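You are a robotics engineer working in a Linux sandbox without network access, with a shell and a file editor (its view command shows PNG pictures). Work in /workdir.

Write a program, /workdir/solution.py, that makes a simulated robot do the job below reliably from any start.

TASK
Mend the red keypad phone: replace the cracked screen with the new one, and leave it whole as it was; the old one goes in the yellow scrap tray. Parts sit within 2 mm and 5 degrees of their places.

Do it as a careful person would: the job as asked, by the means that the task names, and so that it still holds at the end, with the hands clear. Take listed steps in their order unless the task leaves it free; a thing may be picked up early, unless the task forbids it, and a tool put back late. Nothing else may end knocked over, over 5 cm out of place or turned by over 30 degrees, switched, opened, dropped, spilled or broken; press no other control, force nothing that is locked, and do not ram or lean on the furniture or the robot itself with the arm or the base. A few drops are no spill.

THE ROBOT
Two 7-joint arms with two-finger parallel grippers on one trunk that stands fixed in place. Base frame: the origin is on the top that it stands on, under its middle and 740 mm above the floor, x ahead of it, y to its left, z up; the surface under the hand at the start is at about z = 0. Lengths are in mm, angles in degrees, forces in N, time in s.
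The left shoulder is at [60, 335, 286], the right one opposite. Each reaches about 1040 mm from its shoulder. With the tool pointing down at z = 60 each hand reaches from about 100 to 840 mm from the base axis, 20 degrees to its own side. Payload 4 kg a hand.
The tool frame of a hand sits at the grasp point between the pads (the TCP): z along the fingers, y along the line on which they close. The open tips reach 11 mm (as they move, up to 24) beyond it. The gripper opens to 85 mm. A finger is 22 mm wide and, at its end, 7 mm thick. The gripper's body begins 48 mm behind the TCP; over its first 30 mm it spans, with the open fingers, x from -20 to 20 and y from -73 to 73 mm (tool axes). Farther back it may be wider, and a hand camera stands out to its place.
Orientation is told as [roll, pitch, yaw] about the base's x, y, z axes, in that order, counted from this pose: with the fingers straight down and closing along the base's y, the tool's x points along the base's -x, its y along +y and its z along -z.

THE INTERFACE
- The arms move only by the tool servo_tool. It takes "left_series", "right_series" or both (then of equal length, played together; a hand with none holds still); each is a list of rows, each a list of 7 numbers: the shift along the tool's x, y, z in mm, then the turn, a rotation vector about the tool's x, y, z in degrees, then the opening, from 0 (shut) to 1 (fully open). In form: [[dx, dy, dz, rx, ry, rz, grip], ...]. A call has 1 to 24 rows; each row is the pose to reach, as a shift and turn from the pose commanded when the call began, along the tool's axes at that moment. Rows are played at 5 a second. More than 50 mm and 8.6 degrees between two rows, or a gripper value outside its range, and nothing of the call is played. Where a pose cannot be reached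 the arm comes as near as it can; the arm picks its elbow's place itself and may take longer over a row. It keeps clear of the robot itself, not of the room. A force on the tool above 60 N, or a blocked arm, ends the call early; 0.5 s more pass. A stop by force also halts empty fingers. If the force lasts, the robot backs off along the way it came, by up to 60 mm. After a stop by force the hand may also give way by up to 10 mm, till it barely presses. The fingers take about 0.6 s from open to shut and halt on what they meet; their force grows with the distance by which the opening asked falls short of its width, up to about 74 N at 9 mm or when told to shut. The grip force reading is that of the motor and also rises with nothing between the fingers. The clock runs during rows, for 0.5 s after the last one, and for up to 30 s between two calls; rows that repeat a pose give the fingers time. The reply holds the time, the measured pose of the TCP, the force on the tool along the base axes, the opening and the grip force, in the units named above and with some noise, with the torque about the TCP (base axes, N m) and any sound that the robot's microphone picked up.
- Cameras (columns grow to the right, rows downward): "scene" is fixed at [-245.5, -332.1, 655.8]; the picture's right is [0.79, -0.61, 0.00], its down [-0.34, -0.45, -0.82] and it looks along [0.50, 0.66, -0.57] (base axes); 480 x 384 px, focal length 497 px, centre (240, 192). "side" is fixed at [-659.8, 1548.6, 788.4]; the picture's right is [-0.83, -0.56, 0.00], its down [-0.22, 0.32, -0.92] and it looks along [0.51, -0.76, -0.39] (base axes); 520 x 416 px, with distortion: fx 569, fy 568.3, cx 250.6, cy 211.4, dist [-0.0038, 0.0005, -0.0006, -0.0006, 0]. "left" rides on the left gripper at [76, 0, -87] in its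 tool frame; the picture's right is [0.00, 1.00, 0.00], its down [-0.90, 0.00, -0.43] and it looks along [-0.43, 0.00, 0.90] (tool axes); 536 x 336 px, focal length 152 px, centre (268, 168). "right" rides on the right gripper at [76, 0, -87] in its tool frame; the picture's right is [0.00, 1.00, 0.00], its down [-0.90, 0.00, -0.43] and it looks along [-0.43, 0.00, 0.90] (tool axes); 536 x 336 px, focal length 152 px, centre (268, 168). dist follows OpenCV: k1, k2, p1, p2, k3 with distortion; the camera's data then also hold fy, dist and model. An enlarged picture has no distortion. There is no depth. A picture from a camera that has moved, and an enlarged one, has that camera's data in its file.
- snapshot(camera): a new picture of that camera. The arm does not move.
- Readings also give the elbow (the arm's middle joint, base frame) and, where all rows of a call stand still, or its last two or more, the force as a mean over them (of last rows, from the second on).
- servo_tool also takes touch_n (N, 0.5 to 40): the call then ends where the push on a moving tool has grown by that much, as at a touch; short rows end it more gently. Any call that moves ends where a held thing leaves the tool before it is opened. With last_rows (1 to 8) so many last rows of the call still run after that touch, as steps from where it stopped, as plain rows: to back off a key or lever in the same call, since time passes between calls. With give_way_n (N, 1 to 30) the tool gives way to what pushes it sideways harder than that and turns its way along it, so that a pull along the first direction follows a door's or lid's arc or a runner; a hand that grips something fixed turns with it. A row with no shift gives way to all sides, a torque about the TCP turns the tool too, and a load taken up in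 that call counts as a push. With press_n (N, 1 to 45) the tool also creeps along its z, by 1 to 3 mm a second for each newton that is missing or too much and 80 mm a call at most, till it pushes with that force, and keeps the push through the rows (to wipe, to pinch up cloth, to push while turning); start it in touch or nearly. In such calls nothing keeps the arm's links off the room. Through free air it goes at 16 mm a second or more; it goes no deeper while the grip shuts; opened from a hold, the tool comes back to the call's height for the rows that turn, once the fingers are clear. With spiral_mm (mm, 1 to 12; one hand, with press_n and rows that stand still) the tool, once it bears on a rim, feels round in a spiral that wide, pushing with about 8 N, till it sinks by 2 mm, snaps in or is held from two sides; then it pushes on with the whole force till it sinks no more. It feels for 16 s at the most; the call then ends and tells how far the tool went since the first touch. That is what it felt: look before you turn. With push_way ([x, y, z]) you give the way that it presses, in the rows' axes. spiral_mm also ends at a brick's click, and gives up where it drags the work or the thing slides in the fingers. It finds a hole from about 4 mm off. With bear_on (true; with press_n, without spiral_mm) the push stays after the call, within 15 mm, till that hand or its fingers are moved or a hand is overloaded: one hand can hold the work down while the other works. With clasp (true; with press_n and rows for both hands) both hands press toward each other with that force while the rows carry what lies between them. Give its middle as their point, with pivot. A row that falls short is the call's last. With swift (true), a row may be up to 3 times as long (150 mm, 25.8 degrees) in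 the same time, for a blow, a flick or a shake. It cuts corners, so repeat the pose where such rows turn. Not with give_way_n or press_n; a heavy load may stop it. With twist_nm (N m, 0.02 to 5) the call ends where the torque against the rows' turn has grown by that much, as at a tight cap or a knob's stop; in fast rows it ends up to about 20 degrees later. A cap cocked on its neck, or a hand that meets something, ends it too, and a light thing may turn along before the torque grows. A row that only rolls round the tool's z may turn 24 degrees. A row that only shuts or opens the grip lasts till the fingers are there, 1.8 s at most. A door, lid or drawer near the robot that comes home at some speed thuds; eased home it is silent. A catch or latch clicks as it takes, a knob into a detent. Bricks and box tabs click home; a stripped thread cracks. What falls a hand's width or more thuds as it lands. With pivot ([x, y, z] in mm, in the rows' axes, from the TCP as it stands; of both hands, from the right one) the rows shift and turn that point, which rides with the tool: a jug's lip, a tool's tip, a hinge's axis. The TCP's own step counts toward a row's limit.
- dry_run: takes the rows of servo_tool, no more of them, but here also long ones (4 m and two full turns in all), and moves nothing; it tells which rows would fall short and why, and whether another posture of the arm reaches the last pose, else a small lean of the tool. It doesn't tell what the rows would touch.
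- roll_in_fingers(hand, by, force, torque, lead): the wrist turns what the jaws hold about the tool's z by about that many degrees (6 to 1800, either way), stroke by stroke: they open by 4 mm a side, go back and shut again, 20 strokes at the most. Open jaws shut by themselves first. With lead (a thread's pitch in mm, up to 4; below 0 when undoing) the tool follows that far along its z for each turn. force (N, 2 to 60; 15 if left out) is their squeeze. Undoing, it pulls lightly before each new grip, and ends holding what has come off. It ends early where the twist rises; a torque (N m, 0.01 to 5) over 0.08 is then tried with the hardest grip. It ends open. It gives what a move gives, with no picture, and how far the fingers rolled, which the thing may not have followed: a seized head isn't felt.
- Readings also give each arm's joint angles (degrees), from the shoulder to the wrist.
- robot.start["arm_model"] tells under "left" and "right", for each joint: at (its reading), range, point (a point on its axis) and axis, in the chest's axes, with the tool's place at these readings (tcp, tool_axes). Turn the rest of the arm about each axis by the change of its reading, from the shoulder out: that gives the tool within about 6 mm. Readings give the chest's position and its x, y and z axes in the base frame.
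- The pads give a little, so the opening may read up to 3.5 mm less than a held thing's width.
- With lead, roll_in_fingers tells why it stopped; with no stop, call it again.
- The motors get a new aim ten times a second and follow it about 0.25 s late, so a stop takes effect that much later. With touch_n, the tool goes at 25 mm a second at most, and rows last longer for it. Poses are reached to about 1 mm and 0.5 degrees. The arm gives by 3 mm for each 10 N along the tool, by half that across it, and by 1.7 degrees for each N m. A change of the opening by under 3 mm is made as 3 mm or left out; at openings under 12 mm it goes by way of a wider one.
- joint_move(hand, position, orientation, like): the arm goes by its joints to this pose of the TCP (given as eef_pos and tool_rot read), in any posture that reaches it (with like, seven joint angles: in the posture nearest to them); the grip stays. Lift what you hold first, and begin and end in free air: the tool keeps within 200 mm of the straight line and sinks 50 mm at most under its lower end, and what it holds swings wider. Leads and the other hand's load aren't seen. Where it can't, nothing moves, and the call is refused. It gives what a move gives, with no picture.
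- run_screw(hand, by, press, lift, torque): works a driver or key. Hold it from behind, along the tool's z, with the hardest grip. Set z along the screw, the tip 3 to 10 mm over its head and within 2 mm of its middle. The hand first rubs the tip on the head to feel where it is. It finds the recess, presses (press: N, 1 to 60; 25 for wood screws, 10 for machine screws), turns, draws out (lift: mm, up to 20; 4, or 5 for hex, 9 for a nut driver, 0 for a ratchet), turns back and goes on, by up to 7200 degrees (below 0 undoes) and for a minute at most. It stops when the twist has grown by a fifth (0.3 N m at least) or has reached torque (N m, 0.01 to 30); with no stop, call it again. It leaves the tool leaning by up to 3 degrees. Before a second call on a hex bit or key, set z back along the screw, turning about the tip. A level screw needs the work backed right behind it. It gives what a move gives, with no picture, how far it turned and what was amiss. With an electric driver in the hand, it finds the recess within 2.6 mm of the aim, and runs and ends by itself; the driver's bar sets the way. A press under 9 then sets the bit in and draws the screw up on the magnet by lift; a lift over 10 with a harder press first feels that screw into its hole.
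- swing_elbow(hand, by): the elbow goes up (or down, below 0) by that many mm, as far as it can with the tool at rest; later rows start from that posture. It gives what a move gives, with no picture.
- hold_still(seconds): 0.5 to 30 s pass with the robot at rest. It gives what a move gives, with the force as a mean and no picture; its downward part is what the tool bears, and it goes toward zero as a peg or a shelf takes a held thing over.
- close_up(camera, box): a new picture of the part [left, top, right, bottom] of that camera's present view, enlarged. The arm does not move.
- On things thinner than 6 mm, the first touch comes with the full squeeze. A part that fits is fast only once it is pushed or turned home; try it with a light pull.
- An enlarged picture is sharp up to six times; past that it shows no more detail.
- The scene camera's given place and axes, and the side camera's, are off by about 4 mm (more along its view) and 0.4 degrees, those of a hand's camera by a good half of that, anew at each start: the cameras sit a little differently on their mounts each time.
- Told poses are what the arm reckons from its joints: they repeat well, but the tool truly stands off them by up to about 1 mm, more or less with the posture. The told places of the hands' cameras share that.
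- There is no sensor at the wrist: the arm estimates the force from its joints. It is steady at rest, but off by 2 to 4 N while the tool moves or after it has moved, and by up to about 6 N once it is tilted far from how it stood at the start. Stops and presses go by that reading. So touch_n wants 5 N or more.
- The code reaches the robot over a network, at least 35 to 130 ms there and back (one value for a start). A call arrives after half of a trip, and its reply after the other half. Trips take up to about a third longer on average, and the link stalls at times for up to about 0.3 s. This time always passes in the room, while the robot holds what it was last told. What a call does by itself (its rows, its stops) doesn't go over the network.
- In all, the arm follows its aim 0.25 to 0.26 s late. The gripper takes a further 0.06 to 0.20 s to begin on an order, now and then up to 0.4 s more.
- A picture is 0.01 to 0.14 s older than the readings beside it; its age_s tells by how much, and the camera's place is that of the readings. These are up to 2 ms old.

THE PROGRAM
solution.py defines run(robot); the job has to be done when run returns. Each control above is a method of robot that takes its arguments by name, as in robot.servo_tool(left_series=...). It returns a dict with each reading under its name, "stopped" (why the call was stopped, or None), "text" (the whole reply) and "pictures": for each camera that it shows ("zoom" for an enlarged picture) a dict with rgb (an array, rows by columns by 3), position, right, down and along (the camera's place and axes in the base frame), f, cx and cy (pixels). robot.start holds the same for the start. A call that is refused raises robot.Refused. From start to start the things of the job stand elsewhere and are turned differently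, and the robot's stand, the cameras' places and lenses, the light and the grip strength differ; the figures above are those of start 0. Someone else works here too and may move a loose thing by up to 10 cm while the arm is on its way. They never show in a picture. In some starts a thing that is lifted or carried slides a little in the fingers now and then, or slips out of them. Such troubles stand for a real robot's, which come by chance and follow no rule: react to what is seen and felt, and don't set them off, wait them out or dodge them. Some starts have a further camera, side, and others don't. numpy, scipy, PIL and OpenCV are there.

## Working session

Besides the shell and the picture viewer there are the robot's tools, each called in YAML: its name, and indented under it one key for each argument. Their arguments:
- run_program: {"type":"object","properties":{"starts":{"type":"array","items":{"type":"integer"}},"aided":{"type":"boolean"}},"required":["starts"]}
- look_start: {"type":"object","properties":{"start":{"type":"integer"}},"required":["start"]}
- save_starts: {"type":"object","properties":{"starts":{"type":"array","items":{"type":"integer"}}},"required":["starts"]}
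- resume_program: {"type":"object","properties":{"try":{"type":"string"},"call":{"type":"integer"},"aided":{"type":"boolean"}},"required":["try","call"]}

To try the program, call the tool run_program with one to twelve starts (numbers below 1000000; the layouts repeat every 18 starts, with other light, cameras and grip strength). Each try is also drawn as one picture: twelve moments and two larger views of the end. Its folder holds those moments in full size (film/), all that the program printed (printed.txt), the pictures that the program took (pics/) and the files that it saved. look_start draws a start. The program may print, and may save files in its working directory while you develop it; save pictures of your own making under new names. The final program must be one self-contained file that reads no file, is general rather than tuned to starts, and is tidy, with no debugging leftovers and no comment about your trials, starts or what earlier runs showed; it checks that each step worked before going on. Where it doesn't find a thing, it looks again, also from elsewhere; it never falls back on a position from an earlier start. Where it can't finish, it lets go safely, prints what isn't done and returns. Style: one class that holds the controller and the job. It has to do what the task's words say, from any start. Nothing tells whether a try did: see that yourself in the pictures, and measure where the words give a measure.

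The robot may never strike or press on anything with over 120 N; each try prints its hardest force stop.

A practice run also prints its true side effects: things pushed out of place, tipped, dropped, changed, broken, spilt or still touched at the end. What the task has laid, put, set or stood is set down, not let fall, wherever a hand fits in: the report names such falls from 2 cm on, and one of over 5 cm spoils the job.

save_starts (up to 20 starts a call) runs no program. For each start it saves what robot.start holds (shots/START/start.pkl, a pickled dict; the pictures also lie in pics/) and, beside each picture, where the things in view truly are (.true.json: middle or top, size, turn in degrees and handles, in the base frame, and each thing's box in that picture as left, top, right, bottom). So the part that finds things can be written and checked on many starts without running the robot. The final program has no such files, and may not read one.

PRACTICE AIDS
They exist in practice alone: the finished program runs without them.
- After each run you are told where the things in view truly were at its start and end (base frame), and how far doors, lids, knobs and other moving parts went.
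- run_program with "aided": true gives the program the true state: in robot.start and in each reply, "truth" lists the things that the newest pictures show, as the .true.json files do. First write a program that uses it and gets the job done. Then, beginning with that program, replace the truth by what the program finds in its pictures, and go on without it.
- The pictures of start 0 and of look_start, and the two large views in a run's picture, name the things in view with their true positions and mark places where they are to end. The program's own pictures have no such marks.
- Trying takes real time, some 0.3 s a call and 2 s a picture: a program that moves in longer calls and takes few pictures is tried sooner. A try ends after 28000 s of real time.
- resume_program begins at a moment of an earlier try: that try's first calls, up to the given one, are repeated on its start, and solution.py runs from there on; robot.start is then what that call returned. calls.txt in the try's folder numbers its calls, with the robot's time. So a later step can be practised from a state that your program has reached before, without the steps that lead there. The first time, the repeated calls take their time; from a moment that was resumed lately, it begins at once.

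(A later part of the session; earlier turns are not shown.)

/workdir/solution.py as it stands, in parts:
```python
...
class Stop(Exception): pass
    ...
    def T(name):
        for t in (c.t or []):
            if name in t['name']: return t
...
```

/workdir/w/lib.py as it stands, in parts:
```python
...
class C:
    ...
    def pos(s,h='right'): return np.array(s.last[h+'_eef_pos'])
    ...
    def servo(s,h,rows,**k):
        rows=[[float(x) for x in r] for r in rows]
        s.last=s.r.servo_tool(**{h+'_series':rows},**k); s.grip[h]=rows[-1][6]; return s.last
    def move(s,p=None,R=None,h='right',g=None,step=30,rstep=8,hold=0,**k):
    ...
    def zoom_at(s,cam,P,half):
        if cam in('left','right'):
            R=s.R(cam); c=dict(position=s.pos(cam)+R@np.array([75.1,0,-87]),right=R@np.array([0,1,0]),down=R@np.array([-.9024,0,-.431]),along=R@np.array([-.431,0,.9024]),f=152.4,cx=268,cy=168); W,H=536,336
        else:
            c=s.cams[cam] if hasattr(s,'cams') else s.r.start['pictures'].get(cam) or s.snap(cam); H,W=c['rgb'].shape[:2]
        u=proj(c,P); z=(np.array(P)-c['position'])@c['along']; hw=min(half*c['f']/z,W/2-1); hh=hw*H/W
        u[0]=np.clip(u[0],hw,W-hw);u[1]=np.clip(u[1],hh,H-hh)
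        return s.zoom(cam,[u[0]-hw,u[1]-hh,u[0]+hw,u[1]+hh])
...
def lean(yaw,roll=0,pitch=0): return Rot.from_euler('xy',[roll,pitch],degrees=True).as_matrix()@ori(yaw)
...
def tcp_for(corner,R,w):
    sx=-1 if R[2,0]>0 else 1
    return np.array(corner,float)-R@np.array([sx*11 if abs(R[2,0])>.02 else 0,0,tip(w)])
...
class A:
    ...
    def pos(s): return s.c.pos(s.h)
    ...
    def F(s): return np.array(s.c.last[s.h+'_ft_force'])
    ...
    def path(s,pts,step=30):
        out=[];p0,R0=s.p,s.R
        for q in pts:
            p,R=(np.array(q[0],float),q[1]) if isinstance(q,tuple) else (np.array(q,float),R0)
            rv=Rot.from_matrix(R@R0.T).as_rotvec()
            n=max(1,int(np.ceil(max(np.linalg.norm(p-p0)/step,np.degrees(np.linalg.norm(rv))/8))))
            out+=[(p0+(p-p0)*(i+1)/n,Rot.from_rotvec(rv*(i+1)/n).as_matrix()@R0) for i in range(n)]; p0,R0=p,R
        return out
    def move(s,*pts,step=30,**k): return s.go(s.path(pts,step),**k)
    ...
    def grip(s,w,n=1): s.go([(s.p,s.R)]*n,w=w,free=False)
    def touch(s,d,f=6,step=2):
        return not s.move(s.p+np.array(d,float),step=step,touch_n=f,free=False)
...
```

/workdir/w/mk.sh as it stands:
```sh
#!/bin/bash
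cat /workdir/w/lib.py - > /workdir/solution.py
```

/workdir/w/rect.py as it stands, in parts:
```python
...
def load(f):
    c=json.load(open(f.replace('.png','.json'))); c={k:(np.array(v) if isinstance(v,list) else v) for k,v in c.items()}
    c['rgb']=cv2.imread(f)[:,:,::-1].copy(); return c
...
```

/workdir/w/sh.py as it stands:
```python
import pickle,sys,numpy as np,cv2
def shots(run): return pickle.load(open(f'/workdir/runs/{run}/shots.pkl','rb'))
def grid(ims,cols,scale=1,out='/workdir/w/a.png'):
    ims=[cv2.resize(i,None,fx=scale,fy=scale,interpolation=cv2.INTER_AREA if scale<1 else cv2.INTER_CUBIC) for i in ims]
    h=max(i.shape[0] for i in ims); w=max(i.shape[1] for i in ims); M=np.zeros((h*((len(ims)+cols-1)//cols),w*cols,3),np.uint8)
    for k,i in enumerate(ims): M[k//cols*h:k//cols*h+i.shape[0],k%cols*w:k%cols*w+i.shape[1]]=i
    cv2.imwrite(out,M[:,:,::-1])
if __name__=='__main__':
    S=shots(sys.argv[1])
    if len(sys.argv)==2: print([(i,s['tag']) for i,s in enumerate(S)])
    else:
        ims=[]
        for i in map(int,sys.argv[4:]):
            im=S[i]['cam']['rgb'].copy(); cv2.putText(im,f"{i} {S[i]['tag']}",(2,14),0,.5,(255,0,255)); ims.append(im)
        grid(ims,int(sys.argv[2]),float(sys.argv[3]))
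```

```bash
cd /workdir; python3 - <<'EOF'
import sys; sys.path.insert(0,'/workdir/w')
from vis import *
key=dict(cover='cover',frame='inner frame',board='keypad board',plate='backing',cracked='cracked')
for k in (0,1,3,4,5,6,7,8):
    S=shots(f'020_start{k}'); out=[]
    for s in S:
        if ':' not in s['tag']: continue
        n,w=s['tag'].split(':')
        if w not in('grip','up','set','up2','there'): continue
        t=[t for t in s['truth'] if key.get(n,n) in t['name']]
        if not t: continue
        t=t[0]; F=s['R']@(lean(90,-50) if s['hand']=='left' else lean(-90,50)).T
        d=F.T@(np.array(t['centre'])-s['pos']); out.append((n,s['hand'],w,d,t['tilt']))
    ref={}; line=''
    for n,h,w,d,tl in out:
        if w=='grip': ref[n,h]=d; continue
        r=ref.get((n,h),ref.get(('cracked',h)))
        if np.abs(d-r).max()>1.3 or tl>2: line+=f' {n}/{h[0]}/{w} {np.round(d-r,1)} tilt {tl};'
    print(k,'force',[l.split()[-1] for l in open(f'runs/020_start{k}/printed.txt') if l.startswith('set')][:0],line)
EOF
grep -h -A3 "LOST" runs/020_start*/printed.txt | cut -c1-100 | head -3; grep -l -i slip runs/020_start*/*.txt; ls runs/020_start4 runs/020_start4/film
```

```text
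0 force [] 
1 force []  plate/l/up2 [ 0.4 -1.4 -0.9] tilt 0;
3 force [] 
4 force [] 
5 force []  new screen/r/there [-0.1 -1.5 -2. ] tilt 1; cover/l/up2 [ 0.4 -1.4 -0.4] tilt 0;
6 force []  cracked/l/set [ 3.   0.4 -2.6] tilt 0;
7 force [] 
8 force [] 
LOST plate 223.6 [174.6 376.4  56. ] 23.3 [] None
    lost [231.0, 576.0, 12.0] -89.0 0 [174.8 377.6  95.5] 23.3
    lost2 [231.0, 576.0, 12.0] -89.0 0 [174.8 377.6  95.5] 23.3
runs/020_start4:
calls.txt
film
film.png
pics
printed.txt
shots.pkl
solution.py

runs/020_start4/film:
00_0s.png
01_18s.png
02_35s.png
03_52s.png
04_69s.png
05_86s.png
06_97s.png
07_115s.png
08_134s.png
09_161s.png
10_189s.png
11_223s.png
```

```bash
cd /workdir; w/mk.sh <<'EOF'
def run(robot):
    c=C(robot); a=A(c,'right'); RR=lean(-90,50)
    def T():
        c.zoom_at('right',a.pos-Z*40,120)
        return [t for t in c.t if 'new screen' in t['name']][0]
    t=[t for t in robot.start['truth'] if 'new screen' in t['name']][0]; P=np.array(t['centre']); yaw=t['yaw']; Rq=Rot.from_euler('z',yaw+90,degrees=True).as_matrix()@RR
    a.move(([330,0,280],lean(-45,15)),([260,130,160],RR),w=46)
    a.say=lambda t:None
    for depth,w in ((5.5,23),(2.7,23),(1.4,23),(5.5,23),(2.7,23),(1.4,23)):
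        Rg=Rot.from_euler('z',t['yaw']+90,degrees=True).as_matrix()@RR
        p=tcp_for([*t['centre'][:2],t['foot_top_z'][1]],Rg,28); a.move((p+Z*15,Rg),w=28); a.move(p+Z*5); a.touch(-Z*9,step=1.5); z=a.pos[2]
        p[2]=z-depth-.3; a.move(p+Z*(depth+4),w=44); a.touch(-Z*(depth+4),step=1.5); d=z-.3-a.pos[2]; a.grip(w)
        t0=c.last['clock']; ok=a.w>32; H=np.array([P[0],P[1],0])+tcp_for([0,0,14.4-depth+10],Rq,34); f=c.last['right_finger_force']
        ok=ok and a.move(p+Z*10,(H,Rq),step=8)
        for i in range(5):
            ok=ok and a.move(H+[0,20,0],H+[0,-20,0],H+[20,0,0],H+[-20,0,0],H+[0,20,0],H+[0,-20,0],H+[20,0,0],H+[-20,0,0],H,step=20) and a.w>32
        t1=c.last['clock']-t0; t=T(); print('d %.1f f %.0f %s %.0fs'%(d,f,'ok' if ok else 'DROP',t1),np.array(t['centre'])-P,t['tilt'])
        if ok: a.touch(-Z*15)
        a.grip(44); a.move(a.p+Z*25); t=T()
EOF
```

```text
(no output)
```

run_program:
  starts: [3,5,4,7,8]
  aided: true

```text
start 3: the program ran to its end; ended at 171 s after 92 calls; force stops 0; side effects: none; picture: runs/021_start3/film.png
truly, at the start (base frame, mm): new screen middle [268.0, 199.0, 13.0], turned -69.0 degrees; red faceplate middle [175.0, 340.0, 19.0], turned -90.0 degrees; inner frame middle [175.0, 340.0, 24.0], turned -90.0 degrees; red battery cover middle [175.0, 340.0, 24.0], turned -90.0 degrees; yellow scrap tray top [80.0, 155.0, 4.0], turned -90.0 degrees; keypad phone leaflet middle [479.0, 214.0, 133.0], turned -93.0 degrees; screen rest middle [263.0, 197.0, 6.0], turned -69.0 degrees; ribbed rest middle [155.0, 540.0, 6.0], turned -90.0 degrees; yellow scrap tray middle [80.0, 155.0, 13.0], turned -90.0 degrees
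truly, at the end (base frame, mm): new screen middle [296.0, 201.0, 8.0], turned -64.0 degrees; red faceplate middle [175.0, 340.0, 19.0], turned -90.0 degrees; inner frame middle [175.0, 340.0, 24.0], turned -90.0 degrees; red battery cover middle [175.0, 340.0, 24.0], turned -90.0 degrees; yellow scrap tray top [80.0, 155.0, 4.0], turned -90.0 degrees; screen rest middle [263.0, 197.0, 6.0], turned -69.0 degrees; keypad phone leaflet middle [479.0, 214.0, 133.0], turned -93.0 degrees; yellow scrap tray middle [80.0, 155.0, 13.0], turned -90.0 degrees; ribbed rest middle [155.0, 540.0, 6.0], turned -90.0 degrees
d 6.1 f 45 ok 21s [ 0.  0. 11.] 0
d 2.9 f 46 ok 21s [ 0.  0. 11.] 0
d 1.5 f 46 ok 21s [ 0.  1. 10.] 0
d 6.0 f 44 DROP 18s [ 0. 15.  0.] 0
d 3.3 f 46 DROP 12s [21.  0. -3.] 20
d 1.6 f 0 DROP 0s [28.  2. -5.] 20

start 5: the program ran to its end; ended at 208 s after 103 calls; force stops 0; side effects: none; picture: runs/021_start5/film.png
truly, at the start (base frame, mm): new screen middle [267.0, 202.0, 13.0], turned -111.0 degrees; inner frame middle [175.0, 340.0, 24.0], turned -90.0 degrees; red battery cover middle [175.0, 340.0, 24.0], turned -90.0 degrees; yellow scrap tray top [80.0, 155.0, 4.0], turned -90.0 degrees; keypad phone leaflet middle [461.0, 362.0, 133.0], turned -100.0 degrees; screen rest middle [262.0, 204.0, 6.0], turned -111.0 degrees; ribbed rest middle [155.0, 540.0, 6.0], turned -90.0 degrees; yellow scrap tray middle [80.0, 155.0, 13.0], turned -90.0 degrees
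truly, at the end (base frame, mm): new screen middle [267.0, 202.0, 13.0], turned -111.0 degrees; red faceplate middle [175.0, 340.0, 19.0], turned -90.0 degrees; inner frame middle [175.0, 340.0, 24.0], turned -90.0 degrees; red battery cover middle [175.0, 340.0, 24.0], turned -90.0 degrees; yellow scrap tray top [80.0, 155.0, 4.0], turned -90.0 degrees; screen rest middle [262.0, 204.0, 6.0], turned -111.0 degrees; yellow scrap tray middle [80.0, 155.0, 13.0], turned -90.0 degrees; keypad phone leaflet middle [461.0, 362.0, 133.0], turned -100.0 degrees; ribbed rest middle [155.0, 540.0, 6.0], turned -90.0 degrees
d 6.0 f 44 ok 21s [ 1.  1. 11.] 1
d 3.2 f 46 ok 21s [ 1.  0. 11.] 0
d 1.7 f 45 ok 21s [ 1.  1. 10.] 0
d 5.6 f 43 ok 21s [ 0.  0. 10.] 0
d 2.6 f 46 ok 21s [ 0.  0. 10.] 0
d 1.6 f 45 ok 22s [ 0.  0. 11.] 0

start 4: the program ran to its end; ended at 208 s after 103 calls; force stops 0; side effects: none; picture: runs/021_start4/film.png
truly, at the start (base frame, mm): new screen middle [213.0, 136.0, 13.0], turned -84.0 degrees; red faceplate middle [175.0, 340.0, 19.0], turned -90.0 degrees; inner frame middle [175.0, 340.0, 24.0], turned -90.0 degrees; red battery cover middle [175.0, 340.0, 24.0], turned -90.0 degrees; yellow scrap tray top [80.0, 155.0, 4.0], turned -90.0 degrees; keypad phone leaflet middle [453.0, 222.0, 133.0], turned -90.0 degrees; screen rest middle [208.0, 135.0, 6.0], turned -84.0 degrees; ribbed rest middle [155.0, 540.0, 6.0], turned -90.0 degrees; yellow scrap tray middle [80.0, 155.0, 13.0], turned -90.0 degrees
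truly, at the end (base frame, mm): new screen middle [212.0, 137.0, 13.0], turned -84.0 degrees; red faceplate middle [175.0, 340.0, 19.0], turned -90.0 degrees; inner frame middle [175.0, 340.0, 24.0], turned -90.0 degrees; red battery cover middle [175.0, 340.0, 24.0], turned -90.0 degrees; yellow scrap tray top [80.0, 155.0, 4.0], turned -90.0 degrees; screen rest middle [208.0, 135.0, 6.0], turned -84.0 degrees; yellow scrap tray middle [80.0, 155.0, 13.0], turned -90.0 degrees; keypad phone leaflet middle [453.0, 222.0, 133.0], turned -90.0 degrees; ribbed rest middle [155.0, 540.0, 6.0], turned -90.0 degrees
d 6.0 f 42 ok 22s [-1.  0. 11.] 0
d 2.5 f 43 ok 22s [-1.  0. 10.] 0
d 1.4 f 41 ok 22s [-2.  0. 10.] 0
d 5.7 f 42 ok 22s [-1. -1. 10.] 0
d 3.1 f 43 ok 22s [-2.  0. 10.] 0
d 1.2 f 42 ok 22s [-1.  1. 10.] 1

start 7: the program ran to its end; ended at 180 s after 96 calls; force stops 0; side effects: none; picture: runs/021_start7/film.png
truly, at the start (base frame, mm): new screen middle [282.0, 146.0, 13.0], turned -70.0 degrees; red faceplate middle [175.0, 340.0, 19.0], turned -90.0 degrees; inner frame middle [175.0, 340.0, 24.0], turned -90.0 degrees; red battery cover middle [175.0, 340.0, 24.0], turned -90.0 degrees; yellow scrap tray top [80.0, 155.0, 4.0], turned -90.0 degrees; screen rest middle [277.0, 144.0, 6.0], turned -70.0 degrees; keypad phone leaflet middle [467.0, 283.0, 133.0], turned -86.0 degrees; yellow scrap tray middle [80.0, 155.0, 13.0], turned -90.0 degrees; ribbed rest middle [155.0, 540.0, 6.0], turned -90.0 degrees
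truly, at the end (base frame, mm): new screen middle [283.0, 147.0, 13.0], turned -71.0 degrees; red faceplate middle [175.0, 340.0, 19.0], turned -90.0 degrees; inner frame middle [175.0, 340.0, 24.0], turned -90.0 degrees; red battery cover middle [175.0, 340.0, 24.0], turned -90.0 degrees; yellow scrap tray top [80.0, 155.0, 4.0], turned -90.0 degrees; screen rest middle [281.0, 148.0, 6.0], turned -69.0 degrees; yellow scrap tray middle [80.0, 155.0, 13.0], turned -90.0 degrees; keypad phone leaflet middle [467.0, 283.0, 133.0], turned -86.0 degrees; ribbed rest middle [155.0, 540.0, 6.0], turned -90.0 degrees
d 4.2 f 0 DROP 0s [-5.  0.  3.] 47
d 2.9 f 40 ok 20s [ 0.  1. 10.] 0
d 1.9 f 43 ok 20s [ 0.  0. 11.] 0
d 5.2 f 43 ok 21s [ 1.  2. 11.] 0
d 3.1 f 42 ok 21s [ 0.  0. 11.] 0
d 1.7 f 42 ok 21s [ 0.  1. 11.] 0

start 8: the program ran to its end; ended at 178 s after 96 calls; force stops 0; side effects: none; picture: runs/021_start8/film.png
truly, at the start (base frame, mm): new screen middle [224.0, 166.0, 13.0], turned -76.0 degrees; red faceplate middle [175.0, 340.0, 19.0], turned -90.0 degrees; inner frame middle [175.0, 340.0, 24.0], turned -90.0 degrees; red battery cover middle [175.0, 340.0, 24.0], turned -90.0 degrees; yellow scrap tray top [80.0, 155.0, 4.0], turned -90.0 degrees; keypad phone leaflet middle [471.0, 376.0, 133.0], turned -79.0 degrees; screen rest middle [219.0, 165.0, 6.0], turned -76.0 degrees; ribbed rest middle [155.0, 540.0, 6.0], turned -90.0 degrees; yellow scrap tray middle [80.0, 155.0, 13.0], turned -90.0 degrees
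truly, at the end (base frame, mm): new screen middle [219.0, 165.0, 13.0], turned -77.0 degrees; red faceplate middle [175.0, 340.0, 19.0], turned -90.0 degrees; inner frame middle [175.0, 340.0, 24.0], turned -90.0 degrees; red battery cover middle [175.0, 340.0, 24.0], turned -90.0 degrees; yellow scrap tray top [80.0, 155.0, 4.0], turned -90.0 degrees; screen rest middle [219.0, 166.0, 6.0], turned -76.0 degrees; yellow scrap tray middle [80.0, 155.0, 13.0], turned -90.0 degrees; keypad phone leaflet middle [471.0, 376.0, 133.0], turned -79.0 degrees; ribbed rest middle [155.0, 540.0, 6.0], turned -90.0 degrees
d 5.6 f 44 ok 20s [-1.  0.  8.] 1
d 3.4 f 46 ok 21s [ 0. -1.  9.] 1
d 1.7 f 47 ok 21s [-1.  0. 11.] 0
d 5.6 f 46 ok 20s [ 0.  0. 10.] 1
d 2.9 f 44 ok 20s [ 0.  0. 10.] 0
d 2.1 f 0 DROP 0s [-5. -1.  2.] 14
```

```bash
cd /workdir; for k in 0 4 7 8; do tail -12 runs/020_start$k/calls.txt | tr '\n' ';' | sed 's/servo_tool/sv/g'; echo; grep -E "plate:set|cracked:set" runs/020_start$k/printed.txt; done; w/mk.sh <<'EOF'
def run(robot):
    c=C(robot); L=A(c,'left'); R=lean(90,-50); L.say=lambda t:None
    def T():
        c.zoom_at('left',L.pos-Z*40,120)
        ts=[t for t in c.t if ('backing' in t['name'] or 'new screen' in t['name']) and t['centre'][1]>420]
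        return min(ts,key=lambda t:np.linalg.norm(t['centre']-L.pos))
    t=T(); P=np.array(t['centre']); print(t['name'])
    for i,depth in enumerate((4,4,4,1.7,1.7,1.7)):
        Rg=Rot.from_euler('z',t['yaw']+90,degrees=True).as_matrix()@R
        top=12.6 if 'back' in t['name'] else 14.4
        p=tcp_for([*t['centre'][:2],top-depth],Rg,34); L.move((p+Z*20,Rg),w=44); L.move(p+Z*4); L.touch(-Z*4,step=1.5); d=depth+p[2]-L.pos[2]; L.grip(23)
        t0=c.last['clock']; ok=L.w>32; H=tcp_for([P[0],P[1],top-depth+15],R,34); f=c.last['left_finger_force']
        ok=ok and L.move(p+Z*15,(H,R),step=20)
        for i in range(3):
            ok=ok and L.move(H+[0,20,0],H+[0,-20,0],H+[20,0,0],H+[-20,0,0],H+[0,20,0],H+[0,-20,0],H+[20,0,0],H+[-20,0,0],H,step=20) and L.w>32
        t1=c.last['clock']-t0
        if ok: L.touch(-Z*20)
        L.grip(44); L.move(L.p+Z*25); t=T(); print('d %.1f f %.0f %s %.0fs'%(d,f,'ok' if ok else 'DROP',t1),np.array(t['centre'])-P,t['yaw'],t['tilt'])
EOF
```

```text
196 212.9 s sv;197 213.0 s close_up;198 215.6 s sv;199 215.7 s close_up;200 216.8 s sv;201 217.6 s sv;202 218.8 s sv;203 220.5 s sv;204 223.6 s sv;205 224.6 s sv;206 224.7 s snapshot;207 224.8 s close_up;
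    plate:set [235.0, 576.0, 12.0] -90.0 0 [235.  588.   34.6] 34.0
    cracked:set [235.0, 502.0, 13.0] -90.0 0 [235.1 512.8  36.1] 34.0
204 211.1 s close_up;205 213.6 s sv;206 213.7 s close_up;207 214.8 s sv;208 215.6 s sv;209 216.7 s sv;210 217.8 s sv;211 219.0 s sv;212 222.1 s sv;213 223.1 s sv;214 223.1 s snapshot;215 223.1 s close_up;
    plate:set [235.0, 577.0, 12.0] -90.0 0 [235.2 588.2  34.4] 34.0
    cracked:set [235.0, 502.0, 13.0] -90.0 0 [235.4 512.9  35.1] 34.0
194 208.4 s sv;195 208.5 s close_up;196 211.0 s sv;197 211.1 s close_up;198 212.2 s sv;199 213.0 s sv;200 214.1 s sv;201 215.3 s sv;202 216.7 s sv;203 217.6 s sv;204 217.7 s snapshot;205 217.8 s close_up;
    plate:set [235.0, 577.0, 12.0] -90.0 0 [234.6 587.9  34. ] 34.0
    cracked:set [236.0, 502.0, 13.0] -90.0 0 [235.5 513.1  35.3] 34.0
167 176.4 s sv;168 176.4 s close_up;169 178.5 s sv;170 178.6 s close_up;171 179.7 s sv;172 180.5 s sv;173 181.6 s sv;174 182.6 s sv;175 184.5 s sv;176 185.4 s sv;177 185.5 s snapshot;178 185.5 s close_up;
    plate:set [235.0, 576.0, 12.0] -90.0 0 [235.4 587.9  34.5] 34.0
    cracked:set [235.0, 501.0, 13.0] -90.0 0 [235.2 512.4  35. ] 34.0
```

resume_program:
  try: "runs/020_start4"
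  call: 206
  aided: true

```text
start 4: the program ran to its end; ended at 312 s after 65 calls; force stops 0; side effects: none; picture: runs/022_start4/film.png
truly, at the start (base frame, mm): new screen middle [213.0, 136.0, 13.0], turned -84.0 degrees; red faceplate middle [175.0, 340.0, 19.0], turned -90.0 degrees; inner frame middle [175.0, 340.0, 24.0], turned -90.0 degrees; red battery cover middle [175.0, 340.0, 24.0], turned -90.0 degrees; yellow scrap tray top [80.0, 155.0, 4.0], turned -90.0 degrees; keypad phone leaflet middle [453.0, 222.0, 133.0], turned -90.0 degrees; screen rest middle [208.0, 135.0, 6.0], turned -84.0 degrees; ribbed rest middle [155.0, 540.0, 6.0], turned -90.0 degrees; yellow scrap tray middle [80.0, 155.0, 13.0], turned -90.0 degrees
truly, at the end (base frame, mm): key mat middle [175.0, 315.0, 19.0], turned -90.0 degrees; new screen middle [175.0, 366.0, 18.0], turned -90.0 degrees; backing plate middle [235.0, 577.0, 12.0], turned -90.0 degrees; keypad battery middle [116.0, 521.0, 23.0], turned -89.0 degrees; red faceplate middle [175.0, 340.0, 19.0], turned -90.0 degrees; keypad board middle [177.0, 547.0, 12.0], turned -90.0 degrees; inner frame middle [116.0, 540.0, 18.0], turned -89.0 degrees; red battery cover middle [49.0, 540.0, 19.0], turned -89.0 degrees; cracked screen middle [78.0, 156.0, 6.0], turned -55.0 degrees; yellow scrap tray top [80.0, 155.0, 4.0], turned -90.0 degrees; ribbed rest middle [155.0, 540.0, 6.0], turned -90.0 degrees; screen rest middle [208.0, 135.0, 6.0], turned -84.0 degrees; keypad phone leaflet middle [453.0, 222.0, 133.0], turned -90.0 degrees; yellow scrap tray middle [80.0, 155.0, 13.0], turned -90.0 degrees
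backing plate
d 4.3 f 44 DROP 5s [  5. -16.   0.] -90.0 0
d 4.1 f 44 ok 13s [0. 0. 0.] -90.0 0
d 4.3 f 44 ok 13s [0. 0. 0.] -90.0 0
d 1.6 f 0 DROP 0s [4. 0. 0.] -92.0 0
d 2.1 f 44 ok 12s [0. 0. 0.] -90.0 0
d 2.5 f 42 ok 12s [0. 0. 0.] -90.0 0
```

resume_program:
  try: "runs/020_start8"
  call: 170
  aided: true

```text
start 8: the program ran to its end; ended at 277 s after 65 calls; force stops 0; side effects: none; picture: runs/023_start8/film.png
truly, at the start (base frame, mm): new screen middle [224.0, 166.0, 13.0], turned -76.0 degrees; red faceplate middle [175.0, 340.0, 19.0], turned -90.0 degrees; inner frame middle [175.0, 340.0, 24.0], turned -90.0 degrees; red battery cover middle [175.0, 340.0, 24.0], turned -90.0 degrees; yellow scrap tray top [80.0, 155.0, 4.0], turned -90.0 degrees; keypad phone leaflet middle [471.0, 376.0, 133.0], turned -79.0 degrees; screen rest middle [219.0, 165.0, 6.0], turned -76.0 degrees; ribbed rest middle [155.0, 540.0, 6.0], turned -90.0 degrees; yellow scrap tray middle [80.0, 155.0, 13.0], turned -90.0 degrees
truly, at the end (base frame, mm): key mat middle [175.0, 315.0, 19.0], turned -90.0 degrees; new screen middle [236.0, 502.0, 13.0], turned -90.0 degrees; backing plate middle [235.0, 576.0, 12.0], turned -90.0 degrees; keypad battery middle [116.0, 520.0, 23.0], turned -88.0 degrees; red faceplate middle [175.0, 340.0, 19.0], turned -90.0 degrees; keypad board middle [177.0, 547.0, 12.0], turned -90.0 degrees; inner frame middle [116.0, 539.0, 18.0], turned -89.0 degrees; red battery cover middle [50.0, 540.0, 19.0], turned -90.0 degrees; cracked screen middle [80.0, 155.0, 6.0], turned -55.0 degrees; yellow scrap tray top [80.0, 155.0, 4.0], turned -90.0 degrees; ribbed rest middle [155.0, 540.0, 6.0],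 turned -90.0 degrees; screen rest middle [219.0, 165.0, 6.0], turned -76.0 degrees; yellow scrap tray middle [80.0, 155.0, 13.0], turned -90.0 degrees; keypad phone leaflet middle [471.0, 376.0, 133.0], turned -79.0 degrees
new screen
d 3.8 f 47 DROP 3s [16. -1.  0.] -92.0 0
d 4.2 f 47 ok 13s [1. 1. 0.] -90.0 0
d 3.9 f 47 ok 13s [ 0. -1.  0.] -89.0 0
d 1.3 f 0 DROP 0s [ 1. -1.  0.] -90.0 0
d 1.8 f 46 ok 12s [0. 0. 0.] -90.0 0
d 2.5 f 45 ok 13s [1. 0. 0.] -90.0 0
```

```bash
cd /workdir; python3 - <<'EOF'
import sys; sys.path.insert(0,'/workdir/w')
from vis import *
def g(k,tag,n=0): return [s for s in shots(f'020_start{k}') if s['tag']==tag][n]['cam']['rgb']
grid([g(4,'wide'),g(4,'restview'),g(1,'tableview'),g(4,'lost2'),g(8,'lost2'),g(7,'lost2'),g(1,'frame:up2'),g(1,'frame:in'),g(3,'cracked:there')],3,.9)
import json,glob
o=[]
for k in range(18):
    T=json.load(open(glob.glob(f'shots/{k}/pics/*scene.true.json')[0])); T=T if isinstance(T,list) else list(T.values())[0]
    t=[t for t in T if 'leaflet' in t['name']][0]; a=np.radians(t['yaw']+90); c=np.array(t['centre'][:2]); n=np.array([np.cos(a),np.sin(a)]); u=np.array([-n[1],n[0]])
    e=[c-96*n+s*210*u for s in(-1,1)]; o.append(tuple(int(v) for v in np.r_[e[0],e[1]]))
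print(o)
EOF
```

```text
Traceback (most recent call last):
  File "<stdin>", line 9, in <module>
TypeError: 'float' object is not iterable
```

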